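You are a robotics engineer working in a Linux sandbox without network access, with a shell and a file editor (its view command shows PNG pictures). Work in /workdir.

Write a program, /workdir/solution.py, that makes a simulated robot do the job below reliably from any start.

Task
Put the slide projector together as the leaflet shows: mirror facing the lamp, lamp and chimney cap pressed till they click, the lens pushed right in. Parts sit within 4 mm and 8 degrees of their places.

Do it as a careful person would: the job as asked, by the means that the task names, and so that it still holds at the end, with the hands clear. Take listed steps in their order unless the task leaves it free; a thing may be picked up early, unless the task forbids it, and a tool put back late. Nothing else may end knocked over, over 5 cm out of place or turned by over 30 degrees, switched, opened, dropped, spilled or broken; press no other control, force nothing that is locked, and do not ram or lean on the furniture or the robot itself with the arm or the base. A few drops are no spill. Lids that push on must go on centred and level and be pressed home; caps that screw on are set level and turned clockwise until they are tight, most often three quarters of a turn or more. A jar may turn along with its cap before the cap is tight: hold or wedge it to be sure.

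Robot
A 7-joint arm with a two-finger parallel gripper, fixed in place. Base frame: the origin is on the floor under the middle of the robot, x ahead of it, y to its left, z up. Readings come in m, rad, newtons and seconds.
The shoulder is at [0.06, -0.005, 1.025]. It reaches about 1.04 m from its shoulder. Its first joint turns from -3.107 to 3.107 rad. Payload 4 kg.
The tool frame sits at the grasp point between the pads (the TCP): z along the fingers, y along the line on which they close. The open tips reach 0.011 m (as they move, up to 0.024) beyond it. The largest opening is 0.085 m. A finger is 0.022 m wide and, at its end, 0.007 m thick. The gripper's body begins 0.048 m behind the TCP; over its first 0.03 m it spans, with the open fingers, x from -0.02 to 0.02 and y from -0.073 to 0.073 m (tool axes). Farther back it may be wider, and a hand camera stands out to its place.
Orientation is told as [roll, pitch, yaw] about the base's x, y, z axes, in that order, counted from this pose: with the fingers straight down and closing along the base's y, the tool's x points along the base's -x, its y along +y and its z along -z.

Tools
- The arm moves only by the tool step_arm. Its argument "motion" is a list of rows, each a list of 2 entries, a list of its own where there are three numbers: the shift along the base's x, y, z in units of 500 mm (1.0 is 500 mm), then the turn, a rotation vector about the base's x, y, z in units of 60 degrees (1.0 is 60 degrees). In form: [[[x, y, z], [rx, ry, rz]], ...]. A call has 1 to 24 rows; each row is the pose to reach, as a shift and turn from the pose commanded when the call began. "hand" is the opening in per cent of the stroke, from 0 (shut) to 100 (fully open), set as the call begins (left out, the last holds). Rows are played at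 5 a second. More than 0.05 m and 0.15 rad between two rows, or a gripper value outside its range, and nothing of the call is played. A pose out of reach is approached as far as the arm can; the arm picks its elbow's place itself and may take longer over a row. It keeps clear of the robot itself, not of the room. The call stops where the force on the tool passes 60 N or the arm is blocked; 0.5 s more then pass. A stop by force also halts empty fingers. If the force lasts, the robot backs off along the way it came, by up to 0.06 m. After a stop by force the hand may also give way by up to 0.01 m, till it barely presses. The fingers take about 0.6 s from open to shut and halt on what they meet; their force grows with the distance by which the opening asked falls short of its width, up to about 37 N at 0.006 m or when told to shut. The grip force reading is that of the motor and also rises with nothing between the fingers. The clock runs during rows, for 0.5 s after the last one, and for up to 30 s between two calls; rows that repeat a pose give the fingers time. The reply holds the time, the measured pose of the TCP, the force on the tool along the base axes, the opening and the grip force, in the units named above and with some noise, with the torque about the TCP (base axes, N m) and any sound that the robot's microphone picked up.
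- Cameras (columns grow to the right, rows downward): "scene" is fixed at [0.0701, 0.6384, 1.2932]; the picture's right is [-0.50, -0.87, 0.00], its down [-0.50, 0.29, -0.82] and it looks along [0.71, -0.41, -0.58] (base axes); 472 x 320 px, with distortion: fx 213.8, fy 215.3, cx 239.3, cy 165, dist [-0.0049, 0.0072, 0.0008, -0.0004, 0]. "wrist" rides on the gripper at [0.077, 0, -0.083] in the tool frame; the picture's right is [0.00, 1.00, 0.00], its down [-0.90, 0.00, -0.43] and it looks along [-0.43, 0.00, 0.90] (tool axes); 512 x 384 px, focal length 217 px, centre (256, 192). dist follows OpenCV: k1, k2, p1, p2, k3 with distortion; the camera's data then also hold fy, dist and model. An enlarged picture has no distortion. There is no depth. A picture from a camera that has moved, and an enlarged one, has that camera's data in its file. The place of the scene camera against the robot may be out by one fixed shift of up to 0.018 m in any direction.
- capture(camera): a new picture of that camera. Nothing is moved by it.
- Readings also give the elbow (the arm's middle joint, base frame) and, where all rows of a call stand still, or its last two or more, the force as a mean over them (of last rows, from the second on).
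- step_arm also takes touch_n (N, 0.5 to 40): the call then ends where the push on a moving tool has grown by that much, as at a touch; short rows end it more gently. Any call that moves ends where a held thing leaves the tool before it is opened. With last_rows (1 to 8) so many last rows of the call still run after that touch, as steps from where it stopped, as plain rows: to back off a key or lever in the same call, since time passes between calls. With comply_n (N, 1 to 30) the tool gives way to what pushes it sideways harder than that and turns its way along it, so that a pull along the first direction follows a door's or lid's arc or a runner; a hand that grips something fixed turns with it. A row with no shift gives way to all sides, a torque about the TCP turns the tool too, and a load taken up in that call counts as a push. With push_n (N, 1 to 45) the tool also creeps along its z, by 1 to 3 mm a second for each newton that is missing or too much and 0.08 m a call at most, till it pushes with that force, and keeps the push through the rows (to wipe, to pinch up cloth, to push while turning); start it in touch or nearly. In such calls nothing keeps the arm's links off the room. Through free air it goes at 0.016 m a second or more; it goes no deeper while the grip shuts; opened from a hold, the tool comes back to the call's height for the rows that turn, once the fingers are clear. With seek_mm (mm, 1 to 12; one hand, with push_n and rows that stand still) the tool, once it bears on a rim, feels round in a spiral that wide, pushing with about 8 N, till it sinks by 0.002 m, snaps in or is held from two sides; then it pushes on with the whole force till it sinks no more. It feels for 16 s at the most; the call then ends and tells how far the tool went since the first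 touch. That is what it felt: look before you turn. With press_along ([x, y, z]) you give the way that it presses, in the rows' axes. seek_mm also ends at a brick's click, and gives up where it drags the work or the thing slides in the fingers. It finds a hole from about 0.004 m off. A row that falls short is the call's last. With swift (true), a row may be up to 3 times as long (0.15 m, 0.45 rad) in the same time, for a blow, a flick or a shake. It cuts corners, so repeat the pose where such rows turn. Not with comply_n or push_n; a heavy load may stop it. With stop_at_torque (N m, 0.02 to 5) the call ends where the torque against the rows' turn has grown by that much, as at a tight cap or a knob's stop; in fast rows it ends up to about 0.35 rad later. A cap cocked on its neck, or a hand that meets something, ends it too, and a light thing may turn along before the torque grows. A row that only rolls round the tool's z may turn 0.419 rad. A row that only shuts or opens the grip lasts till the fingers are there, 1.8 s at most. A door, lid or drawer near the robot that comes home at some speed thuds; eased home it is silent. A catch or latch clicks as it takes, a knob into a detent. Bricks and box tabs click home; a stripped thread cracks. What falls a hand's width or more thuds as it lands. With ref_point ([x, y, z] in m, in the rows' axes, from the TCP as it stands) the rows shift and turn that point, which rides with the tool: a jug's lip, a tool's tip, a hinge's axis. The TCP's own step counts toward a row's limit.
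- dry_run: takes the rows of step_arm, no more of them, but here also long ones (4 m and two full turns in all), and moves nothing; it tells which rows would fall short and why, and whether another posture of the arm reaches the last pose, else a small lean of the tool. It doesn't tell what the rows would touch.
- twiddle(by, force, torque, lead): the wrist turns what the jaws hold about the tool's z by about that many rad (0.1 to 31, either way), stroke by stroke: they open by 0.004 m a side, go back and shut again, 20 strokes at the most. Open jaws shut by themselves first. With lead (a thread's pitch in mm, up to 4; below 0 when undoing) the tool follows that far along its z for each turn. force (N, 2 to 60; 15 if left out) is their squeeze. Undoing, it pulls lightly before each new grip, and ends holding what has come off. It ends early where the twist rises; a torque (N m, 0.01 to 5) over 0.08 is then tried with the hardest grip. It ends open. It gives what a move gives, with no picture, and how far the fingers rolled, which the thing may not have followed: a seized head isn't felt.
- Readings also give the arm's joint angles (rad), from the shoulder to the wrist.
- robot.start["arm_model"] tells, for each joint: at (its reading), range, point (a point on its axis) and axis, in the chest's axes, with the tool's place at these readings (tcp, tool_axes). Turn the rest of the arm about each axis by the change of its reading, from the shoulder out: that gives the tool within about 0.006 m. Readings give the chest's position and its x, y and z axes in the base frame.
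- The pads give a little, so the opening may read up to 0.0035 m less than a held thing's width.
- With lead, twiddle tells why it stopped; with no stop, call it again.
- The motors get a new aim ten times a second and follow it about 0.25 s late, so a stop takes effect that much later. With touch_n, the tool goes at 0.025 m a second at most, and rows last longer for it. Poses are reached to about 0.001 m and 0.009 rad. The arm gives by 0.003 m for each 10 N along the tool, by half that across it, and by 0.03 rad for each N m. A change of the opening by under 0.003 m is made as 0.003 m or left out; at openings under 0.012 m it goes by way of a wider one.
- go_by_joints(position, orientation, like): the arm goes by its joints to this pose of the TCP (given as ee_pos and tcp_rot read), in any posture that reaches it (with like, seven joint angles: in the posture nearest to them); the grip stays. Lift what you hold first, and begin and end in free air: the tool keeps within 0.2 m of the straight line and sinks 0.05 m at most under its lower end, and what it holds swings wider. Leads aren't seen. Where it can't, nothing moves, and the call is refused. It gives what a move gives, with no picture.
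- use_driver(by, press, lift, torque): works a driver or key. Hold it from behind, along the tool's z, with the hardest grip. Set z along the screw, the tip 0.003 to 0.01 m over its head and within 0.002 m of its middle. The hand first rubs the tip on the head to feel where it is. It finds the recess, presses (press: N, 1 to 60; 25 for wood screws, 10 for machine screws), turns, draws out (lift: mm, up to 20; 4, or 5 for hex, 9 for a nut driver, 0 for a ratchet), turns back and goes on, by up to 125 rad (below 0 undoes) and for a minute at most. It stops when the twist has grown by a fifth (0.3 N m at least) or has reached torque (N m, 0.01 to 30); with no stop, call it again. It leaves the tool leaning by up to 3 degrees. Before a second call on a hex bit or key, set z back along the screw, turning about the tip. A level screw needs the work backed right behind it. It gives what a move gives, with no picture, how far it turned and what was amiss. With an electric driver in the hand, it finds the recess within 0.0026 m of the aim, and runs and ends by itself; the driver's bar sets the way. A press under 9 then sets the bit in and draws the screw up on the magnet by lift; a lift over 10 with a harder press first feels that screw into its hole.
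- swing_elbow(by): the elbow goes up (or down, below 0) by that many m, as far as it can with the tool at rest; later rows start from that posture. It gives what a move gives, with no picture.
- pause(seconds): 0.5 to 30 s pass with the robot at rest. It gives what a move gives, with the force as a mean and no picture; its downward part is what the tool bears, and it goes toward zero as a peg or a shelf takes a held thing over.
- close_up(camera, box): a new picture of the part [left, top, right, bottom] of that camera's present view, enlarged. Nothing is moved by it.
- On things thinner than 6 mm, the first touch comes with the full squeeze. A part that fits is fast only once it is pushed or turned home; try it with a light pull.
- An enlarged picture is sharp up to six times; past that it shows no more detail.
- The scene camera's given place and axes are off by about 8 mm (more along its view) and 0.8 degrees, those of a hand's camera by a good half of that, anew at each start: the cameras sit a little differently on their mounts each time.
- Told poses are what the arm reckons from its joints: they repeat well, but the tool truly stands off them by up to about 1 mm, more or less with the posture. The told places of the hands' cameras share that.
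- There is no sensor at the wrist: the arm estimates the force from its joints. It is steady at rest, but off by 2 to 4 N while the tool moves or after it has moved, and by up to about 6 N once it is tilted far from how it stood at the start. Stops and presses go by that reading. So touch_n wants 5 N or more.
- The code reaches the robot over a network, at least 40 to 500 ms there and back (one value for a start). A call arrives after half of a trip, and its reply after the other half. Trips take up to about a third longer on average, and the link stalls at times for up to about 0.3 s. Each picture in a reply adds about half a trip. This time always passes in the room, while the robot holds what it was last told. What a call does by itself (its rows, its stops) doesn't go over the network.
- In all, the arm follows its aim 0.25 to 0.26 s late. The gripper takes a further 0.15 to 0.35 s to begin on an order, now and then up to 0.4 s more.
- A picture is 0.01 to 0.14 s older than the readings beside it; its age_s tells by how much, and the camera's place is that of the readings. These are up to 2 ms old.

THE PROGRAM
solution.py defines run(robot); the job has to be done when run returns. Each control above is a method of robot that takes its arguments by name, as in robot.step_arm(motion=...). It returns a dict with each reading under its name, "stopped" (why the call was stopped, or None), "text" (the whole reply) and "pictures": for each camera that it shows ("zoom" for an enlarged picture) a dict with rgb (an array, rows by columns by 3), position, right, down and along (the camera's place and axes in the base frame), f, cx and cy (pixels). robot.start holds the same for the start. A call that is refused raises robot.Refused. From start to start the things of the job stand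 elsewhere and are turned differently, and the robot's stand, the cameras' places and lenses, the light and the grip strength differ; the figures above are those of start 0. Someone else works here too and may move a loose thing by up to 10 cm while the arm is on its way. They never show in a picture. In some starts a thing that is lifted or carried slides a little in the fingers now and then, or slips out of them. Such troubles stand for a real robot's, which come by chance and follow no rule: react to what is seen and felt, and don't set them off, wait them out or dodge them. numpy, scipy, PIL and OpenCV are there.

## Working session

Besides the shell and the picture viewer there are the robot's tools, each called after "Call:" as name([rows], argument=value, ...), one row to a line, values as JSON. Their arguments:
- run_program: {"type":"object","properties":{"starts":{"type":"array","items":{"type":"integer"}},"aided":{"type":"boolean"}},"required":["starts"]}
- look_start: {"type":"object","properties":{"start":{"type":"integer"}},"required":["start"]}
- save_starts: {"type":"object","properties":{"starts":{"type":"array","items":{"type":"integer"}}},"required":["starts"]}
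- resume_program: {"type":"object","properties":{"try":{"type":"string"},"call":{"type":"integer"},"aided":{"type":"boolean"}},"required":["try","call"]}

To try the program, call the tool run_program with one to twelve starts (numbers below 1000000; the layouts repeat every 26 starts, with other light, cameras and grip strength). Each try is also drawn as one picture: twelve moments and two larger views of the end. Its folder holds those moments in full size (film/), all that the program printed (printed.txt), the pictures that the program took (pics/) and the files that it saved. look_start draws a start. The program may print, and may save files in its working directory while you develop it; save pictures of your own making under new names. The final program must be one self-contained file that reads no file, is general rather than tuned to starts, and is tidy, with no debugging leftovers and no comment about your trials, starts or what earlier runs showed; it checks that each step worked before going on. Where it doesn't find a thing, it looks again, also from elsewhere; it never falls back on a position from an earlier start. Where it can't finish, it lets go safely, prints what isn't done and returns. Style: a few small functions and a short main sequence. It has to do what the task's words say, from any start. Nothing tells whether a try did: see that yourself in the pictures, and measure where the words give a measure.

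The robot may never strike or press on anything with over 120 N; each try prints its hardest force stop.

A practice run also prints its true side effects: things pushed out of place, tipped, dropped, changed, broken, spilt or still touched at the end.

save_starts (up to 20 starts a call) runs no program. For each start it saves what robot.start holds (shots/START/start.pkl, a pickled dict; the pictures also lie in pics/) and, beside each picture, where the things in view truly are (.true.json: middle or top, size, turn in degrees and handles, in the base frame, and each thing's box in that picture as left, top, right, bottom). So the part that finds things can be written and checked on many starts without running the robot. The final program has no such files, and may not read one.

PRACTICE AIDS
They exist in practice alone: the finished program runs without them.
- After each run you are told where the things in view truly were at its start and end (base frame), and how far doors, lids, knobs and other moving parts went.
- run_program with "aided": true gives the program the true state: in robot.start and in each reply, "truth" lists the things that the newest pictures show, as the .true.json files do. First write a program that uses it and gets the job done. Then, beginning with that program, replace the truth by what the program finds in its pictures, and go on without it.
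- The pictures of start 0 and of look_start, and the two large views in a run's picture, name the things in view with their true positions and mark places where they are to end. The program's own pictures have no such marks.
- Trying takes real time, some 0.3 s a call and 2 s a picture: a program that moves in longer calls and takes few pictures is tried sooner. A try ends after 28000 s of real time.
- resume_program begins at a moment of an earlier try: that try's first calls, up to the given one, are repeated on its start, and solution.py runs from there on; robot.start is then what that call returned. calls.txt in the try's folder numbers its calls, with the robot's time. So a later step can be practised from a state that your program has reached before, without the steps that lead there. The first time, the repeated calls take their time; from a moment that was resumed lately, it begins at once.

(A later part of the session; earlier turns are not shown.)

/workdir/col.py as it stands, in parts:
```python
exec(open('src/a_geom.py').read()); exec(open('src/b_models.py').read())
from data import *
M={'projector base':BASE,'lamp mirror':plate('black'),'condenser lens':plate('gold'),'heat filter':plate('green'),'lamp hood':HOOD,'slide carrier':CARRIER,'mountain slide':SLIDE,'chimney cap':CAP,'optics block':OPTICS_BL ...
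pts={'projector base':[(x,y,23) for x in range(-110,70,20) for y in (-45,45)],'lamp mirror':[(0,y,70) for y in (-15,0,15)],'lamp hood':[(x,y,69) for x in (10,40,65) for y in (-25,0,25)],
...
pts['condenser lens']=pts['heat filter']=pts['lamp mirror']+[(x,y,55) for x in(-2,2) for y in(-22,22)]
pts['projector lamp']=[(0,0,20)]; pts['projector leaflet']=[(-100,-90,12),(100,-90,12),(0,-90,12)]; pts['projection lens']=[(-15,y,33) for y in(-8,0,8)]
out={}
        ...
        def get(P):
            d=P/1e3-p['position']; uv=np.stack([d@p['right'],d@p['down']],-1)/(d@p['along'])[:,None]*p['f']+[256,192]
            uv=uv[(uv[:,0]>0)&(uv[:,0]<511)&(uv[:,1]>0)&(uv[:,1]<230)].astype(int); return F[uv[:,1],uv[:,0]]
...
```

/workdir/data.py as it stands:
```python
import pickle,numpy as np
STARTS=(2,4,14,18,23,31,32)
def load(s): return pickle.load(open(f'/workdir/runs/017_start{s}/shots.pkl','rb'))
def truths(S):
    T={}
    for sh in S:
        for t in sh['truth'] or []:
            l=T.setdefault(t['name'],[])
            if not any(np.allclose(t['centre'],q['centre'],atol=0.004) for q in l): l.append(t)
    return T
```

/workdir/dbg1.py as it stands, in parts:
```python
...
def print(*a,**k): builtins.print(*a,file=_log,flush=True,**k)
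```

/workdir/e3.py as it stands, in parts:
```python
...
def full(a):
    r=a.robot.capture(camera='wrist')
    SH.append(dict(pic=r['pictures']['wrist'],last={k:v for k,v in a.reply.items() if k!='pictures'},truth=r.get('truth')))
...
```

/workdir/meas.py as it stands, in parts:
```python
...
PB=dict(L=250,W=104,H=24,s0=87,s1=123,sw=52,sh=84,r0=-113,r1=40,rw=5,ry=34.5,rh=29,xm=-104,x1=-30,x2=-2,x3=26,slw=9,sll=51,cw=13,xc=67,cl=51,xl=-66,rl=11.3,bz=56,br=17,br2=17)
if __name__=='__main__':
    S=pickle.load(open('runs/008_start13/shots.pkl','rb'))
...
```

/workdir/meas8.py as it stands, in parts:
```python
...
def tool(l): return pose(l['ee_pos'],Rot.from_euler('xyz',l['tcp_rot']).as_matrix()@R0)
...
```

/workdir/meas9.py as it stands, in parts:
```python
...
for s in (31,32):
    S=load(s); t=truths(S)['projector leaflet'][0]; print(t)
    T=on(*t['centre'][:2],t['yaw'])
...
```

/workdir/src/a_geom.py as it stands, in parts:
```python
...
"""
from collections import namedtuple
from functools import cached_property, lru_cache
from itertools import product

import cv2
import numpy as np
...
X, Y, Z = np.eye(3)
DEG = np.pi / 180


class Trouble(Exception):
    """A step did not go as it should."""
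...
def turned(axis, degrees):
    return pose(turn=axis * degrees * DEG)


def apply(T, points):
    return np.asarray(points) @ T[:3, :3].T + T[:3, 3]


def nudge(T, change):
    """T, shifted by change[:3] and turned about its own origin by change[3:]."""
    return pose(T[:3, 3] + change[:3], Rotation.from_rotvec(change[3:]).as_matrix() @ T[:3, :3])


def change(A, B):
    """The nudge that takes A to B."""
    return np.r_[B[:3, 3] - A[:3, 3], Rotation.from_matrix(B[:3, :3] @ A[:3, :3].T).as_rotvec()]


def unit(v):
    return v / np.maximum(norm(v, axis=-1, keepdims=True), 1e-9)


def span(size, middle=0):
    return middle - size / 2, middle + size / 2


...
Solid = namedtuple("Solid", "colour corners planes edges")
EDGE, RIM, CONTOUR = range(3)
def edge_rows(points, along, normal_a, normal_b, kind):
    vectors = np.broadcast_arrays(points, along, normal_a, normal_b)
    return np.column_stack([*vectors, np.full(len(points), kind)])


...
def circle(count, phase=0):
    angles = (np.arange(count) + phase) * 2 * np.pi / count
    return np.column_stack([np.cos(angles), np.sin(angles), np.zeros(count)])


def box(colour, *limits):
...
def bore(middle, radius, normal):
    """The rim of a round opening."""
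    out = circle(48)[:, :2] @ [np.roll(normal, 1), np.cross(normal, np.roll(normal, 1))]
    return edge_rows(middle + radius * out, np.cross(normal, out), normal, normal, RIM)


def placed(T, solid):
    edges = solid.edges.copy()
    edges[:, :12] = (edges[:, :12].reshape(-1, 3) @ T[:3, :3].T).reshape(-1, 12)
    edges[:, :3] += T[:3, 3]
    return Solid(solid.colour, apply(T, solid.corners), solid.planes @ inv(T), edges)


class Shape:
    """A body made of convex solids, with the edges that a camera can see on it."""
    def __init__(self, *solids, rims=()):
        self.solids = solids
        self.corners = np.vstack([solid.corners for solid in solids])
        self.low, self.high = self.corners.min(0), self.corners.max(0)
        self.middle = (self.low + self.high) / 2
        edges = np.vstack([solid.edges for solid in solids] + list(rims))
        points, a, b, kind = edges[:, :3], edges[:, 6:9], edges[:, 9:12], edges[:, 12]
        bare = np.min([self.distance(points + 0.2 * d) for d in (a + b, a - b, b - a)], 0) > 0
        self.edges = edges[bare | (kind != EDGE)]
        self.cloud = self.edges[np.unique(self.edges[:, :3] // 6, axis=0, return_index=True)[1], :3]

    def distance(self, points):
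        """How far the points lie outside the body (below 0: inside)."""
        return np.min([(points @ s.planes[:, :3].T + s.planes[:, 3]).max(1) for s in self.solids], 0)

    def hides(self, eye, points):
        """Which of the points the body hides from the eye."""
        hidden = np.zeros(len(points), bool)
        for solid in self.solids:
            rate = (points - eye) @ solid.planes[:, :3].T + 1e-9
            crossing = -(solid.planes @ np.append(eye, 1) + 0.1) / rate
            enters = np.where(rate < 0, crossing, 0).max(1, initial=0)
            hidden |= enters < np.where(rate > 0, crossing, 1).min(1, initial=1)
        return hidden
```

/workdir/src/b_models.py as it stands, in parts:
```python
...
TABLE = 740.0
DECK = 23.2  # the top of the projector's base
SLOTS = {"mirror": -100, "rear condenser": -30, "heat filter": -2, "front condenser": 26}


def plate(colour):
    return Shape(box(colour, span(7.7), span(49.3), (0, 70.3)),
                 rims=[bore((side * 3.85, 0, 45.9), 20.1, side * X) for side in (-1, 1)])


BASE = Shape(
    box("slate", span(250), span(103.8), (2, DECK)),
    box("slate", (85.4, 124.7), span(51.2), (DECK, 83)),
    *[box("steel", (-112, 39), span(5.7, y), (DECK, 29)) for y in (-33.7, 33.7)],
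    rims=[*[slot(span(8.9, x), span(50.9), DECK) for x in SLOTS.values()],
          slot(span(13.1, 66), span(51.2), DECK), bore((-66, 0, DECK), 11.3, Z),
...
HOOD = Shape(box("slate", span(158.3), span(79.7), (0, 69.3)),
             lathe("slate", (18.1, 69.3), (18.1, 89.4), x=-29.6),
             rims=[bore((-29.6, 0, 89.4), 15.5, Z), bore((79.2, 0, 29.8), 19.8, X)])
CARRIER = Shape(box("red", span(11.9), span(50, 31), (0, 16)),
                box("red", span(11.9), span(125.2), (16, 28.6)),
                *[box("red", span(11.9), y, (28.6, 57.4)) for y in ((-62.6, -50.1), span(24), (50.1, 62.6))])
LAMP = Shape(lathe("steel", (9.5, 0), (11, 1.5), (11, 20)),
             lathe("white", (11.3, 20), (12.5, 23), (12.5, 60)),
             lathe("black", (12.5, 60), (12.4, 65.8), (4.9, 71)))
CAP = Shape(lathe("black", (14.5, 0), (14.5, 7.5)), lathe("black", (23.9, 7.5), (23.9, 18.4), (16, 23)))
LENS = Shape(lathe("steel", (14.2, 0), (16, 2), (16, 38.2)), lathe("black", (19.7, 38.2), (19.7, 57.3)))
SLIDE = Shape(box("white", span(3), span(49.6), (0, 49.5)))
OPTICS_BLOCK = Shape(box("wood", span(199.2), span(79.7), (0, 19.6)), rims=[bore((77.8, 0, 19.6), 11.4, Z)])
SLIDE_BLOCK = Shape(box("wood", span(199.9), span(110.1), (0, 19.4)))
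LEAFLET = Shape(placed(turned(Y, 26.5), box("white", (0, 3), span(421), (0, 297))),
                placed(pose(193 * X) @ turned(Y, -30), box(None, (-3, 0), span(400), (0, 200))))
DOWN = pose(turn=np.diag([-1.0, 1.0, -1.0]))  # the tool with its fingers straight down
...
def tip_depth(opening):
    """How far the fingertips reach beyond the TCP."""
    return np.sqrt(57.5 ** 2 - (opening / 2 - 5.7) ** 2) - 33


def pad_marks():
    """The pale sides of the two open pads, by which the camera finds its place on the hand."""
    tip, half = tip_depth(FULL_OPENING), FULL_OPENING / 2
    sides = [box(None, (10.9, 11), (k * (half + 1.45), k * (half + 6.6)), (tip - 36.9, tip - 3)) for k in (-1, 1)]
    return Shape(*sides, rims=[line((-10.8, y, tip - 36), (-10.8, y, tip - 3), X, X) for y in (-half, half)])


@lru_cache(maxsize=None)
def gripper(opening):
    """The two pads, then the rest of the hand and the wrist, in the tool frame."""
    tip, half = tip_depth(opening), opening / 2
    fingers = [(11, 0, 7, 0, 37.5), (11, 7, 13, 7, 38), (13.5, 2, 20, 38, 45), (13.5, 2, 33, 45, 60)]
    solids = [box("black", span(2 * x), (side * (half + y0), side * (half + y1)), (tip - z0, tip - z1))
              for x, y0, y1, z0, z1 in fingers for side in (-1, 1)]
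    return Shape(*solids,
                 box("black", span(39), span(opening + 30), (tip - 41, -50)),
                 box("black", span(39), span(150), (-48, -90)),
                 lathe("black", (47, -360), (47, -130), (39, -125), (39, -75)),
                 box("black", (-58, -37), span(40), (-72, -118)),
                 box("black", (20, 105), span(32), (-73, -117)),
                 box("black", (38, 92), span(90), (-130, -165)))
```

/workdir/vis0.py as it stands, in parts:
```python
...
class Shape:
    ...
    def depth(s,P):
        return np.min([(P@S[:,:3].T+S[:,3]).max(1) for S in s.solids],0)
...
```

```bash
cd /workdir; cat > src/c_vision.py <<'E'


# ---------------------------------------------------------------- seeing

# The ranges of log(red / green), log(blue / green) and log(green), relative to the table top.
COLOURS = {
    "table": ((-0.05, 0.08), (-0.25, 0.12), (-0.5, 0.5)),
    "slate": ((-0.24, -0.08), (0.12, 0.45), (-1.4, -0.25)),
    "black": ((-0.05, 0.2), (-0.05, 0.45), (-4, -1.05)),
    "white": ((-0.08, 0.08), (0.16, 0.4), (-0.45, 1)),
    "steel": ((-0.08, 0.08), (0.12, 0.4), (-0.8, 1)),
    "gold": ((0.05, 0.6), (-1.5, -0.25), (-1.4, 0.5)),
    "green": ((-1.5, -0.24), (-0.5, 0.1), (-1.5, 0.3)),
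    "red": ((0.45, 3), (-0.4, 0.5), (-2.5, 0)),
    "wood": ((0.11, 0.35), (-0.3, 0.15), (-1, 0.2)),
}
RANDOM = np.random.default_rng(0)


def picture_pose(picture):
    axes = np.column_stack([picture[key] for key in ("right", "down", "along")])
    return pose(np.array(picture["position"]) * 1000, Rotation.from_matrix(axes).as_matrix())


def plainness(slope):
    """How surely a change of brightness per pixel is an edge, from 0 to 1."""
    return np.clip((slope - 0.012) / 0.04, 0, 1)


class Camera:
    """The wrist camera: its told and its true place on the tool, and how it shows the table."""

    def __init__(self, pictures, tool):
        self.told = self.mount = inv(tool) @ picture_pose(pictures[-1])
        rgb = np.vstack([picture["rgb"].reshape(-1, 3) for picture in pictures]) + 8.0
        self.table_rgb = np.median(rgb[(rgb[:, 2] < 0.78 * rgb[:, 1]) & (rgb[:, 1] > 60)], 0)


class View:
    """One picture of the wrist camera."""

    def __init__(self, camera, picture):
        self.camera, self.tool = camera, picture_pose(picture) @ inv(camera.told)
        self.focus, self.centre = picture["f"], np.array([picture["cx"], picture["cy"]])
        self.image = cv2.GaussianBlur(np.float32((picture["rgb"] + 8.0) / camera.table_rgb), (0, 0), 0.7)
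        self.size = np.array(self.image.shape[1::-1])
        self.clear = np.pad(np.ones(self.size[::-1] - 8, np.uint8), 4)
        self.colours, self.grain = self.colour_map(), self.edge_map()

    def colour_map(self):
        """For each of COLOURS, how well each pixel fits it."""
        red, green, blue = np.log(self.image).transpose(2, 0, 1)
        seen = np.dstack([red - green, blue - green, green])
        outside = [(seen - seen.clip(*np.transpose(r))) / (0.03, 0.05, 0.15) for r in COLOURS.values()]
        return np.exp(-np.sum(np.square(outside), -1)).astype(np.float32)

    def edge_map(self):
        """For each pixel, a vector as long as its edge is plain, at twice the angle of its normal."""
        down, right = np.gradient(np.sqrt(self.image), axis=(0, 1))
        doubled = np.sum((right + 1j * down) ** 2, -1)
        doubled *= plainness(abs(doubled) ** 0.5) / (abs(doubled) + 1e-9)
        return np.dstack([doubled.real, doubled.imag])

    def without(self, bodies):
        """The same view with these bodies, each a shape and its pose, blanked out."""
        view, blank = copy(self), np.zeros_like(self.clear)
        for corners in (apply(T, solid.corners) for shape, T in bodies for solid in shape.solids):
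            cv2.fillConvexPoly(blank, cv2.convexHull(np.int32(self.project(corners).clip(-5000, 5000))), 1)
        view.clear = self.clear & (1 - cv2.dilate(blank, np.ones((5, 5), np.uint8)))
        return view

    @property
    def pose(self):
        return self.tool @ self.camera.mount

    def project(self, points):
        local = apply(inv(self.pose), points)
        return self.centre + self.focus * local[..., :2] / np.maximum(local[..., 2:], 5)

    def pixels(self, points):
        """The rows and columns at which the points lie."""
        spots = self.project(points).clip(0, self.size - 1).astype(int)
        return spots[..., 1], spots[..., 0]

    def scale(self, points):
        """Pixels per mm at about the points' distance."""
        return self.focus / max(apply(inv(self.pose), points)[:, 2].mean(), 50)


def likeness(views, colour, points):
    """How much the points have this colour, in the views that show them."""
    clear = np.array([view.clear[view.pixels(points)] for view in views])
    alike = np.array([view.colours[list(COLOURS).index(colour)][view.pixels(points)] for view in views])
    return np.sum(clear * alike, 0) / (clear.sum(0) + 0.01)


@lru_cache(maxsize=None)
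def probes(shape):
    """Points on the shape's skin and points just outside its edges, as edge rows with a colour."""
    skin, halo = [], []
    for solid in (solid for solid in shape.solids if solid.colour):
        colour, middle = list(COLOURS).index(solid.colour), solid.corners.mean(0)
        count = int(8 + norm(np.ptp(solid.corners, axis=0)) ** 0.85)
        rays = RANDOM.dirichlet(np.full(len(solid.corners), 2 / len(solid.corners)), count) @ solid.corners - middle
        rate = rays @ solid.planes[:, :3].T / -(solid.planes @ np.append(middle, 1))
        normals = solid.planes[rate.argmax(1), :3]
        skin.append(edge_rows(middle + rays / rate.max(1)[:, None], normals, normals, normals, colour))
        edges = solid.edges[RANDOM.choice(len(solid.edges), count * (1 + 3 * (len(solid.corners) > 8)))]
        outside = edges[:, :3] + 5 * unit(edges[:, 6:9] + edges[:, 9:12])
        halo.append(np.column_stack([outside, edges[:, 3:12], np.full(len(edges), colour)]))
    skin, halo = np.vstack(skin), np.vstack(halo)
    return skin[shape.distance(skin[:, :3] + skin[:, 6:9]) > 0], halo[shape.distance(halo[:, :3]) > 2]


def resemblance(views, shape, poses, every=1):
    """For each pose, how well the pictures show the shape's colours there and not round it."""
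    skin, halo = (rows[::every] for rows in probes(shape))
    rows, is_skin = np.vstack([skin, halo]), np.arange(len(skin) + len(halo)) < len(skin)
    points = apply_all(poses, rows[:, :3])
    seen, alike = np.zeros((2, len(poses), len(rows)))
    for view in views:
        eye = np.einsum("nij,ni->nj", poses[:, :3, :3], view.pose[:3, 3] - poses[:, :3, 3])
        a, b = (unit(eye - shape.middle) @ rows[:, k:k + 3].T for k in (6, 9))
        pixels = view.pixels(points)
        weight = np.where(is_skin, a.clip(0), a * b < 0) * view.clear[pixels]
        seen += weight
        alike += weight * view.colours[(rows[:, 12].astype(int), *pixels)]
    inner, outer = (alike[:, k].sum(1) / (seen[:, k].sum(1) + 0.04 * k.sum()) for k in (is_skin, ~is_skin))
    return inner * (1 - 0.8 * outer)


def visible_edges(view, shape, T, others):
    """The shape's edge points in sight, in the base frame, and their normals in the picture."""
    edges, eye = shape.edges, view.pose[:3, 3]
    sight = unit(apply(inv(T), eye) - edges[:, :3])
    a, b = np.sum(sight * edges[:, 6:9], 1), np.sum(sight * edges[:, 9:12], 1)
    edges = edges[np.where(edges[:, 12] == CONTOUR, a * b < 0, np.maximum(a, b) > 0.15)]
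    edges = edges[view.clear[view.pixels(apply(T, edges[:, :3]))] > 0]
    for body, B in [(shape, T), *others]:
        edges = edges[~body.hides(apply(inv(B), eye), apply(inv(B) @ T, edges[:, :3]))]
    points = apply(T, edges[:, :3])
    along = view.project(apply(T, edges[:, :3] + 0.1 * edges[:, 3:6])) - view.project(points)
    return points, unit(along)[:, ::-1] * (1, -1)


def alignment(views, shape, poses, others, blur):
    """For each of these neighbouring poses, how well the shape's edges lie on the pictures'."""
    score = np.zeros(len(poses))
    for view in views:
        points, across = visible_edges(view, shape, poses[0], others)
        if len(points):
            every = len(points) * len(views) // 400 + 1
            grain = cv2.GaussianBlur(view.grain, (0, 0), blur * view.scale(points))
            pixels = view.pixels(apply_all(poses @ inv(poses[0]), points[::every]))
            a, b = across[::every].T
            score += every * np.einsum("npk,kp->n", grain[pixels], [a * a - b * b, 2 * a * b])
    return score


def nearest_edges(view, spots, across, reach):
    """How many pixels across from each spot the picture has an edge, and how plain it is."""
    steps = np.arange(-np.ceil(reach) - 1.5, np.ceil(reach) + 2, 0.5)
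    columns, rows = (spots[:, None] + steps[:, None] * across[:, None] - 0.5).transpose(2, 0, 1)
    values = np.sqrt([map_coordinates(view.image[..., k], [rows, columns], order=1, mode="nearest") for k in range(3)])
    slope = norm(values[..., 2:] - values[..., :-2], axis=0)
    before, here, after, steps = slope[:, :-2], slope[:, 1:-1], slope[:, 2:], steps[2:-2]
    merit = ((here >= after) & (here > before)) * np.sqrt(here) * np.exp(-(steps / reach) ** 2)
    best = np.arange(len(spots)), merit.argmax(1)
    between = 0.25 * (before - after)[best] / np.minimum((before - 2 * here + after)[best], -1e-9)
    return steps[best[1]] + between.clip(-0.25, 0.25), (merit[best] > 0) * plainness(here[best])


def evidence(view, shape, T, reach, others=()):
    """Compares the shape's edges at T with the picture's, up to reach mm away.

    Gives the normal equations (6 x 7) for a nudge of T, and each edge point's agreement.
    """
    points, across = visible_edges(view, shape, T, others)
    if len(points) < 4:
        return np.zeros((6, 7)), np.zeros(0)
    local, scale = apply(inv(view.pose), points), view.scale(points)
    reach = max(reach, 1.5 / scale)
    miss, plain = nearest_edges(view, view.project(points), across, reach * scale)
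    slope = np.column_stack([across, -np.sum(across * local[:, :2], 1) / local[:, 2]])
    slope = slope * view.focus / scale / local[:, 2:] @ view.pose[:3, :3].T
    rows = np.column_stack([slope, np.cross(points - T[:3, 3], slope), miss / scale])
    agreement = plain / (1 + (miss / scale / (0.5 * reach)) ** 2) ** 2
    return rows[:, :6].T * agreement @ rows / reach ** 2, agreement


def snap(views, shape, T, expected, freedom, others):
    """Moves the shape from T onto the nearest edges; gives its pose and the edges' agreement."""
    stiffness = inv(freedom @ freedom.T)
    for reach in (1.6, 1.2, 1, 0.8, 0.8):
        equations, agreement = zip(*[evidence(view, shape, T, reach, others) for view in views])
        total = sum(equations) + np.column_stack([stiffness, stiffness @ change(T, expected)])
        T = nudge(T, np.linalg.solve(total[:, :6], total[:, 6]))
    agreement = np.concatenate(agreement)
    return T, agreement.sum() / (len(agreement) + 5)


def best_few(poses, scores, shape, count, apart):
    """The best poses, no two of which put the shape within so many mm of each other."""
    corners = apply_all(poses, list(product(*zip(shape.low, shape.high))))
    left = np.argsort(-scores)
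    while len(left) and count:
        yield poses[left[0]]
        left, count = left[norm(corners[left] - corners[left[0]], axis=-1).max(1) > apart], count - 1


def fit(views, shape, expected, freedom, others=(), tries=4):
    """The pose near the expected one at which the shape's edges agree best, and how well."""
    poses, found = scatter(expected, freedom, 1500), []
    for T in best_few(poses, alignment(views, shape, poses, others, 1.2), shape, tries, 4):
        near = scatter(T, 0.3 * freedom, 300)
        T = near[alignment(views, shape, near, others, 0.6).argmax()]
        found.append(snap(views, shape, T, expected, freedom, others))
    return max(found, key=lambda pair: pair[1] - 0.01 * norm(inv(freedom) @ change(expected, pair[0])))


def search(views, shape, guesses, freedom, others=()):
    """The best pose near any of the guesses, first by colour, then by edges, and its merit."""
    parts = np.array_split(guesses, len(guesses) // 4000 + 1)
    guesses = guesses[np.argsort(-np.concatenate([resemblance(views, shape, part, 7) for part in parts]))[:1500]]
    found = []
    for T in best_few(guesses, resemblance(views, shape, guesses), shape, 8, 25):
        for size in (1, 0.6):
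            near = scatter(T, freedom * size, 100)
            T = near[resemblance(views, shape, near).argmax()]
        T, agreement = fit(views, shape, T, freedom, others, 1)
        found.append((T, agreement * resemblance(views, shape, T[None])[0] ** 0.5))
    return max(found, key=lambda pair: pair[1], default=(None, 0))


def find_pads(view):
    """Sets the camera's place on the tool from a picture of the open pads."""
    T, agreement = fit([view], pad_marks(), view.tool, spread(5, 0.2), tries=12)
    if agreement < 0.5:
        raise Trouble("the camera does not show the pads")
    view.camera.mount = inv(T) @ view.pose


def calibrate(pad_view, views, T):
    """Refines the camera's place on the tool together with the base's pose T, which it gives."""
    camera, pads = pad_view.camera, pad_marks()
    sizes = np.r_[5, 5, 5, np.array([0.02, 0.02, 3]) * DEG, 5, 5, 5, np.full(3, 0.5 * DEG)]
    for doubt in (5, 2, 1, 0.3):
        total = np.column_stack([np.diag(sizes ** -2), np.zeros(12)])
        for view, shape, at in [(pad_view, pads, pad_view.tool), *[(view, BASE, T) for view in views]]:
            seen, _ = fit([view], shape, at, spread(doubt if shape is BASE else 0.5, doubt / 5))
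            weight = evidence(view, shape, seen, 0.8)[0][:, :6]
            R, lever = view.tool[:3, :3], at[:3, 3] - view.pose[:3, 3]
            effect = np.hstack([np.eye(6) * (shape is BASE), -np.block([[R, np.cross(R.T, lever).T], [0 * R, R]])])
            total += effect.T @ weight @ np.column_stack([effect, change(at, seen)])
        step = np.linalg.solve(total[:, :12], total[:, 12])
        T, camera.mount = nudge(T, step[:6]), nudge(camera.mount, step[6:])
    return T
E
python3 - <<'E'
import re
p='/workdir/src/a_geom.py'; s=open(p).read()
s=s.replace("from collections import namedtuple\nfrom functools import cached_property, lru_cache\n","from collections import namedtuple\nfrom copy import copy\nfrom dataclasses import dataclass\nfrom functools import lru_cache\n")
s=s.replace("DEG = np.pi / 180\n","DEG = np.pi / 180\nRANDOM = np.random.default_rng(0)\n")
s=s.replace('''def nudge(T, change):''','''def apply_all(poses, points):
    return np.asarray(points) @ poses[:, :3, :3].transpose(0, 2, 1) + poses[:, None, :3, 3]


def nudge(T, change):''')
s=s.replace('''def unit(v):''','''def spread(shift, degrees, frame=np.eye(4), lever=np.zeros(3)):
    """How far a pose may be out, along and about a frame's axes, as columns of nudges.

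    The lever leads from the point about which it turns to its origin.
    """
    sizes, R = np.r_[np.broadcast_to(shift, 3), np.broadcast_to(degrees, 3) * DEG], frame[:3, :3]
    return np.block([[R, np.cross(R.T, lever).T], [0 * R, R]]) * sizes


def scatter(T, freedom, count):
    """T and so many poses round it."""
    nudges = np.vstack([np.zeros(6), RANDOM.normal(size=(count, 6)) @ freedom.T])
    poses = np.repeat(T[None], count + 1, 0)
    poses[:, :3, 3] += nudges[:, :3]
    poses[:, :3, :3] = Rotation.from_rotvec(nudges[:, 3:]).as_matrix() @ T[:3, :3]
    return poses


def unit(v):''')
s=s.replace('''        self.solids = solids
''','''        self.solids, self.rims = solids, list(rims)
''')
s=s.replace('''def placed(T, solid):
    edges = solid.edges.copy()
    edges[:, :12] = (edges[:, :12].reshape(-1, 3) @ T[:3, :3].T).reshape(-1, 12)
    edges[:, :3] += T[:3, 3]
    return Solid(solid.colour, apply(T, solid.corners), solid.planes @ inv(T), edges)
''','''def placed_edges(T, edges):
    vectors = (edges[:, 3:12].reshape(-1, 3) @ T[:3, :3].T).reshape(-1, 9)
    return np.column_stack([apply(T, edges[:, :3]), vectors, edges[:, 12]])


def placed(T, solid):
    return Solid(solid.colour, apply(T, solid.corners), solid.planes @ inv(T), placed_edges(T, solid.edges))
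''')
s+='''

def joined(bodies):
    """One shape made of several bodies, each a shape and its pose."""
    return Shape(*[placed(T, solid) for shape, T in bodies for solid in shape.solids],
                 rims=[placed_edges(T, rim) for shape, T in bodies for rim in shape.rims])
'''
s=s.replace('''        hidden = np.zeros(len(points), bool)
        for solid in self.solids:
''','''        hidden, sight = np.zeros(len(points), bool), self.middle - eye
        near = norm(np.cross(unit(points - eye), sight), axis=1) < norm(self.high - self.middle)
        for solid in self.solids if near.any() else ():
''')
open(p,'w').write(s)
p='/workdir/src/c_vision.py'; s=open(p).read()
s=s.replace("RANDOM = np.random.default_rng(0)\n","")
s=s.replace('''            R, lever = view.tool[:3, :3], at[:3, 3] - view.pose[:3, 3]
            effect = np.hstack([np.eye(6) * (shape is BASE), -np.block([[R, np.cross(R.T, lever).T], [0 * R, R]])])
''','''            by_camera = spread(1, 1 / DEG, view.tool, at[:3, 3] - view.pose[:3, 3])
            effect = np.hstack([np.eye(6) * (shape is BASE), -by_camera])
''')
open(p,'w').write(s)
p='/workdir/src/b_models.py'; s=open(p).read()
s=s.replace('''def plate(colour):
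    return Shape(box(colour, span(7.7), span(49.3), (0, 70.3)),
                 rims=[bore((side * 3.85, 0, 45.9), 20.1, side * X) for side in (-1, 1)])


''','''def plate(colour, sides=(-1, 1)):
    """A frame with a round glass that shows on these sides."""
    return Shape(box(colour, span(7.7), span(49.3), (0, 70.3)),
                 rims=[bore((side * 3.85, 0, 45.9), 20.1, side * X) for side in sides])


MIRROR, CONDENSER, FILTER = plate("black", [1]), plate("gold"), plate("green")
''')
s=s.replace('''SLOTS = {"mirror": -100, "rear condenser": -30, "heat filter": -2, "front condenser": 26}
''','')
s=s.replace("for x in SLOTS.values()]","for x in (-100, -30, -2, 26)]")
s=s.replace('''def gripper(opening):
    """The two pads, then the rest of the hand and the wrist, in the tool frame."""
    tip, half = tip_depth(opening), opening / 2
    fingers = [(11, 0, 7, 0, 37.5), (11, 7, 13, 7, 38), (13.5, 2, 20, 38, 45), (13.5, 2, 33, 45, 60)]
    solids = [box("black", span(2 * x), (side * (half + y0), side * (half + y1)), (tip - z0, tip - z1))
              for x, y0, y1, z0, z1 in fingers for side in (-1, 1)]
    return Shape(*solids,
                 box("black", span(39), span(opening + 30), (tip - 41, -50)),
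                 box("black", span(39), span(150), (-48, -90)),
''','''def gripper(opening):
    """The fingers and the palm, in the tool frame."""
    tip, half = tip_depth(opening), opening / 2
    fingers = [(11, 0, 7, 0, 37.5), (11, 7, 13, 7, 38), (13.5, 2, 20, 38, 45), (13.5, 2, 33, 45, 60)]
    solids = [box("black", span(2 * x), (side * (half + y0), side * (half + y1)), (tip - z0, tip - z1))
              for x, y0, y1, z0, z1 in fingers for side in (-1, 1)]
    return Shape(*solids,
                 box("black", span(39), span(opening + 30), (tip - 41, -50)),
                 box("black", span(39), span(150), (-48, -90)))


@lru_cache(maxsize=None)
def hand(opening):
    """The gripper with the wrist and the camera, in the tool frame."""
    return Shape(*gripper(opening).solids,
''')
open(p,'w').write(s)
E
cat > src/e_kit.py <<'E'


# ---------------------------------------------------------------- what goes where

# A part goes into its seat along its own -z, by so much depth.
Seat = namedtuple("Seat", "holder place depth")
# The fingers close to this width round a point of the part, their tips so far past it.
Grip = namedtuple("Grip", "point width bite yaws")

ROUND, ACROSS, FACES = range(0, 360, 15), (0, 180), (90, 270)
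UPRIGHT, LYING = [np.eye(4)], [turned(Y, 90)]
ANY_SIDE = [turned(Y, angle) for angle in (0, 90, 180, 270)] + [turned(X, 90), turned(X, -90)]


@dataclass(eq=False)
class Thing:
    """A thing in the room. Its place is kept in the frame of its holder, if it has been found."""
    name: str
    shape: Shape = None
    home: Seat = None
    packing: Seat = None
    grips: tuple = ()
    twins: tuple = (0,)  # turns about its z that leave it as it was
    force: float = 12  # the hardest push that it gets
    clicks: bool = False
    holder: object = None
    place: np.ndarray = None

    @property
    def pose(self):
        return self.holder.pose @ self.place if self.holder else self.place

    @property
    def body(self):
        return self.shape, self.pose

    @property
    def carriers(self):
        """The thing itself, its holder, and so on down to the table or the arm."""
        return [self] + (self.holder.carriers if isinstance(self.holder, Thing) else [self.holder])

    def settle(self, T, holder=None):
        self.holder = holder or self.holder
        self.place = inv(self.holder.pose) @ T


def kit():
    """The things that stay where they are, and the parts in the leaflet's order."""
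    base, leaflet = Thing("base", BASE), Thing("leaflet", LEAFLET)
    slides, optics = Thing("slide block", SLIDE_BLOCK), Thing("optics block", OPTICS_BLOCK)

    def optic(name, shape, x, packed_x, twins=(0, 180)):
        grips = Grip(63 * Z, 49.3, 8, ACROSS), Grip(63 * Z, 7.7, 8, FACES)
        return Thing(name, shape, Seat(base, pose((x, 0, 8)), 16), Seat(optics, pose((packed_x, 0, 4)), 16),
                     grips, twins, force=25)

    def slide(name, y, packed_x):
        return Thing(name, SLIDE, Seat(carrier, pose((0, y, 21)), 37), Seat(slides, pose((packed_x, 0, 4)), 16),
                     (Grip(46 * Z, 3, 5, FACES), Grip(46 * Z, 49.6, 3, ACROSS)), (0, 180))

    lamp = Thing("lamp", LAMP, Seat(base, pose((-66, 0, 8.5)), 15), None,
                 (Grip(48 * Z, 25, 7, ROUND),), ROUND, force=45, clicks=True)
    hood = Thing("hood", HOOD, Seat(base, pose((-36.5, 0, 24)), 6), None, (Grip((-29.6, 0, 80), 40, 6, ROUND),))
    cap = Thing("chimney cap", CAP, Seat(hood, pose((-29.6, 0, 82.5)), 8), None,
                (Grip(13 * Z, 48, 8, ROUND),), ROUND, force=45, clicks=True)
    carrier = Thing("slide carrier", CARRIER, Seat(base, pose((66, -31, 8)), 16),
                    Seat(slides, pose((-75, -11, 4)), 16), (Grip((0, -4, 52), 12, 6, FACES),), force=25)
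    lens = Thing("lens", LENS, Seat(base, pose((86, 0, 53.5)) @ turned(Y, 90), 39),
                 Seat(slides, pose((37, 0, 40.5)) @ turned(Y, 90), 10), (Grip(52 * Z, 39.5, 9, ROUND),), ROUND)
    parts = [lamp, optic("mirror", MIRROR, -100, -34, (0,)), optic("rear condenser", CONDENSER, -30, -72),
             optic("front condenser", CONDENSER, 26, 4), optic("heat filter", FILTER, -2, 42), hood, cap,
             carrier, slide("first slide", 31, -29.7), slide("second slide", -31, 8.3), lens]
    return [base, leaflet, slides, optics], parts
E
cat > src/f_scene.py <<'E'


# ---------------------------------------------------------------- knowing where things are

GRID = np.stack(np.meshgrid(np.arange(200, 1300, 7.0), np.arange(-900, 900, 7.0), TABLE, indexing="ij"), -1)[:, :, 0]


def resting(shape, turn):
    """The shape's pose when it lies turned like this on the floor, its middle over the origin."""
    middle, lowest = apply(turn, shape.middle), apply(turn, shape.corners)[:, 2].min()
    return pose((-middle[0], -middle[1], -lowest)) @ turn


class Scene:
    """Everything on the table, as last seen."""

    def __init__(self):
        self.fixtures, self.parts = kit()
        self.base, self.leaflet = self.fixtures[:2]
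        self.table = Thing("table", place=np.eye(4))
        self.top = None
        for part in self.parts:
            if part.packing:
                part.holder, part.place = part.packing[:2]

    @property
    def things(self):
        return self.fixtures + self.parts

    def standing(self, *but):
        """The bodies that stand on the table or in each other, but for these and what they hold."""
        return [thing.body for thing in self.things
                if self.table in thing.carriers and not set(but) & set(thing.carriers)]

    def group(self, thing):
        """The thing's shape together with all that it holds."""
        def within(rider):
            return np.eye(4) if rider is thing else within(rider.holder) @ rider.place

        riders = [rider for rider in self.things if thing in rider.carriers]
        return joined([(rider.shape, within(rider)) for rider in riders]) if riders[1:] else thing.shape

    def map_table(self, views):
        """Notes which points of GRID lie on the table."""
        bare = cv2.erode(np.uint8(likeness(views, "table", GRID) > 0.6), np.ones((3, 3), np.uint8))
        outlines = cv2.findContours(bare, cv2.RETR_EXTERNAL, cv2.CHAIN_APPROX_SIMPLE)[0]
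        if not outlines:
            raise Trouble("the table is not in sight")
        self.top = cv2.fillConvexPoly(0 * bare, cv2.convexHull(max(outlines, key=cv2.contourArea)), 1)

    def anywhere(self, views, thing, turns):
        """Poses, turned in these ways, wherever the table shows something in the thing's colours."""
        shape, guesses = thing.shape, [np.zeros((0, 4, 4))]
        every = 1 + int(norm(shape.high - shape.low) // 150)
        for rest in (resting(shape, turn) for turn in turns):
            spots = GRID[::every, ::every][self.top[::every, ::every] > 0]
            points = spots + apply(rest, shape.middle)
            like = np.max([likeness(views, solid.colour, points + (x, y, 0))
                           for solid in shape.solids if solid.colour for x, y in ((0, 0), (7, 7), (-7, 7))], 0)
            guesses += [turned(Z, yaw) @ rest + pose(spot) - np.eye(4) for yaw in ROUND for spot in spots[like > 0.3]]
        return np.array(guesses[1:]).reshape(-1, 4, 4)

    def find(self, views, thing, turns, guesses=None):
        """Searches the views for a thing that stands on the table; tells whether it was found."""
        others = self.standing(thing)
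        views = [view.without(others) for view in views]
        guesses = self.anywhere(views, thing, turns) if guesses is None else guesses
        T, merit = search(views, self.group(thing), guesses, spread((4, 4, 0.1), (0.05, 0.05, 4)))
        if merit > 0.2:
            thing.settle(T, self.table)
        return merit
E
cat > vt.py <<'E'
import os,time,sys
os.environ['OMP_NUM_THREADS']=os.environ['OPENBLAS_NUM_THREADS']='1'
for f in ('a_geom','b_models','c_vision','e_kit','f_scene'): exec(open(f'src/{f}.py').read())
from data import *
np.set_printoptions(precision=2,suppress=True,linewidth=160)
def toolpose(l): return pose(np.array(l['ee_pos'])*1e3,Rotation.from_euler('xyz',l['tcp_rot']).as_matrix())@DOWN
def draw(view,items,sc=1):
    im=(255*np.clip(view.image[...,::-1]*[.5,.7,.78],0,1)**0.8).astype(np.uint8); im=cv2.resize(im,None,fx=sc,fy=sc,interpolation=cv2.INTER_CUBIC)
    for k,(sh,T) in enumerate(items):
        P,_=visible_edges(view,sh,T,items[:k]+items[k+1:])
        for u,v in view.project(P)*sc-0.5: cv2.circle(im,(int(u*16),int(v*16)),8,(255,0,255),-1,cv2.LINE_AA,4)
    return im
def yaw(T): return np.degrees(np.arctan2(T[1,0],T[0,0]))
NAMES={'base':'projector base','leaflet':'projector leaflet','hood':'lamp hood','lamp':'projector lamp'}
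def mk(cam,p): v=View(cam,p); return v.without([(gripper(85),v.tool)])
if __name__=='__main__':
  for s in [int(a) for a in sys.argv[1:]] or STARTS:
    S=load(s); TT=truths(S); cam=Camera([S[i]['pic'] for i in range(3)],toolpose(S[2]['last']))
    t0=time.time(); pv=View(cam,S[3]['pic']); find_pads(pv); print(s,'pads',change(cam.told,cam.mount)*[1,1,1,57,57,57],round(time.time()-t0,1))
    V=[mk(cam,S[i]['pic']) for i in range(3)]; sc=Scene(); sc.map_table(V)
    def f(th):
        t0=time.time(); m=sc.find(V,th,LYING if th.name=='lamp' else UPRIGHT)
        t=TT.get(NAMES.get(th.name,th.name),[None])[0]; T=th.pose
        print(f'   {th.name:16s}',round(m,2),*((apply(T,th.shape.middle)[:2]-np.array(t['centre'][:2])*1e3,round((yaw(T)-t['yaw']+180)%360-180,1)) if t and T is not None else ()),round(time.time()-t0,1))
    f(sc.base); f(sc.leaflet); t0=time.time()
    W=[mk(cam,S[i]['pic']) for i in (4,5,6)]; T=calibrate(pv,V+W,sc.base.pose); t=TT['projector base'][0]; sc.base.settle(T)
    print('   cal',change(cam.told,cam.mount)*[1,1,1,57,57,57],T[:3,3]-[*np.array(t['centre'][:2])*1e3,740],[round(snap([w],BASE,T,T,spread(.01,.01),())[1],2) for w in W],round(time.time()-t0,1))
    for th in sc.fixtures[1:]+[sc.parts[k] for k in (5,6,0)]: f(th)
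E
(python3 vt.py 2 4 14 18 > o1.txt 2>&1 &  python3 vt.py 23 31 32 > o2.txt 2>&1; wait); cat o1.txt o2.txt
```

```text
2 pads [ 4.19  1.99 -2.38  0.05  0.01 -0.03] 0.3
   base             0.5 [ 1.74 -0.82] -0.2 1.7
   leaflet          0.09 0.7
   cal [ 4.32  0.97 -4.53  0.05 -0.03 -0.26] [-0.7  -1.01  1.48] [np.float64(0.63), np.float64(0.45), np.float64(0.59)] 2.6
   leaflet          0.07 0.7
   slide block      0.46 [-0.61 -0.45] 0.1 1.4
   optics block     0.48 [0.16 1.13] 0.1 0.8
   hood             0.52 [1.7  0.85] 0.3 0.6
   chimney cap      0.37 [ 0.64 -1.58] 108.4 0.7
   lamp             0.19 3.1
4 pads [-6.43  1.89 -8.04  0.   -0.01 -0.03] 0.2
   base             0.39 [3.6 2.1] -0.5 2.2
   leaflet          0.09 1.0
   cal [-5.88  1.38 -7.48 -0.07 -0.43 -0.41] [-0.    1.   -0.58] [np.float64(0.71), np.float64(0.66), np.float64(0.64)] 2.8
   leaflet          0.1 0.8
   slide block      0.38 [0.52 1.16] 0.2 1.6
   optics block     0.49 [0.06 0.88] 0.0 1.0
   hood             0.49 [-0.49  1.25] -0.1 0.7
   chimney cap      0.34 [0.76 0.59] 34.6 0.8
   lamp             0.3 [-8.82 -0.02] -4.3 3.9
14 pads [ 0.73  3.14 -9.03 -0.01 -0.02  0.02] 0.2
   base             0.51 [4.79 1.53] 0.7 2.3
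   leaflet          0.51 [10.57  1.42] 90.4 0.9
   cal [ 1.8   3.77 -8.72 -0.06 -0.55  0.21] [1.33 0.54 0.94] [np.float64(0.72), np.float64(0.69), np.float64(0.78)] 2.8
   leaflet          0.38 [ 9.03 37.64] 90.2 0.9
   slide block      0.47 [1.56 0.1 ] 0.1 1.7
   optics block     0.54 [1.74 1.35] 0.2 1.0
   hood             0.53 [1.96 1.96] -0.3 0.6
   chimney cap      0.41 [ 1.2 -0.1] -67.7 0.7
   lamp             0.27 [ 565.43 -500.11] 19.3 2.9
18 pads [ 0.78  2.16 -1.29 -0.01  0.03  0.01] 0.2
   base             0.37 [-3.77  0.36] -0.2 1.9
   leaflet          0.08 1.0
   cal [ 0.1   3.11 -1.39 -0.01  0.51 -0.01] [-0.91  0.19 -1.29] [np.float64(0.68), np.float64(0.66), np.float64(0.6)] 2.9
   leaflet          0.13 0.9
   slide block      0.33 [-0.07  0.45] 0.6 1.5
   optics block     0.49 [-0.94 -0.67] -0.0 0.9
   hood             0.47 [-1.61 -0.57] -0.6 0.5
   chimney cap      0.29 [-1.31  0.22] 24.2 0.7
   lamp             0.2 [38.89 30.29] -62.4 2.8
23 pads [-0.35 -3.49  1.07 -0.01  0.01  0.04] 0.3
   base             0.3 [-1.89  1.24] 0.7 1.5
   leaflet          0.05 0.6
   cal [-0.19 -2.03  1.06  0.08 -0.08  0.75] [-0.26 -0.05 -1.11] [np.float64(0.7), np.float64(0.73), np.float64(0.81)] 2.6
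   leaflet          0.07 0.6
   slide block      0.52 [-0.58 -0.26] -0.3 1.4
   optics block     0.58 [-0.44  0.14] -0.3 0.9
   hood             0.48 [-1.36 -1.2 ] -0.3 0.6
   chimney cap      0.45 [-0.51 -0.17] 168.3 0.6
   lamp             0.2 1.9
31 pads [-3.02  1.35  2.96  0.02  0.02 -0.03] 0.2
   base             0.1 2.0
   leaflet          0.4 [-3.74 -3.22] 89.2 0.9
Traceback (most recent call last):
  File "/workdir/vt.py", line 26, in <module>
    W=[mk(cam,S[i]['pic']) for i in (4,5,6)]; T=calibrate(pv,V+W,sc.base.pose); t=TT['projector base'][0]; sc.base.settle(T)
                                                ~~~~~~~~~^^^^^^^^^^^^^^^^^^^^^
  File "<string>", line 249, in calibrate
  File "<string>", line 212, in fit
  File "<string>", line 70, in scatter
TypeError: 'NoneType' object is not subscriptable
```

```bash
cd /workdir; cat > t1.py <<'E'
from vt import *
rows=[]
for s in STARTS:
    S=load(s); TT=truths(S); cam=Camera([S[i]['pic'] for i in range(3)],toolpose(S[2]['last']))
    pv=View(cam,S[3]['pic']); find_pads(pv)
    V=[mk(cam,S[i]['pic']) for i in range(3)]
    t=TT['projector lamp'][0]; c=np.array(t['centre'])*1e3; row=[]
    for v,i in ((V[1],1),(V[2],2)):
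        u,w=v.project(c).astype(int); sl=np.s_[max(w-24,0):max(w-24,0)+48,max(u-24,0):max(u-24,0)+48]
        ims=[S[i]['pic']['rgb'][...,::-1][sl],np.uint8(255*v.colours[[2,3,4]].transpose(1,2,0)[sl])]
        row+= [cv2.resize(x,(192,192),interpolation=cv2.INTER_NEAREST) for x in ims]
    rows.append(np.vstack(row))
    print(s,cam.table_rgb,[round(resemblance(V,LAMP,(pose(c*[1,1,0]+740*Z)@turned(Z,t['yaw']+k)@resting(LAMP,LYING[0]))[None])[0],2) for k in (0,90,180,270)])
cv2.imwrite('m1.png',np.hstack(rows))
E
python3 t1.py
```

```text
2 [184. 164. 119.] [np.float64(0.17), np.float64(0.31), np.float64(0.12), np.float64(0.36)]
4 [174. 156. 111.] [np.float64(0.18), np.float64(0.52), np.float64(0.09), np.float64(0.39)]
14 [194. 176. 127.] [np.float64(0.2), np.float64(0.52), np.float64(0.1), np.float64(0.3)]
18 [220. 203. 146.] [np.float64(0.1), np.float64(0.3), np.float64(0.21), np.float64(0.35)]
23 [193. 166. 116.] [np.float64(0.07), np.float64(0.33), np.float64(0.25), np.float64(0.45)]
31 [166. 149. 103.] [np.float64(0.22), np.float64(0.61), np.float64(0.1), np.float64(0.2)]
32 [186. 154. 103.] [np.float64(0.2), np.float64(0.19), np.float64(0.13), np.float64(0.52)]
```

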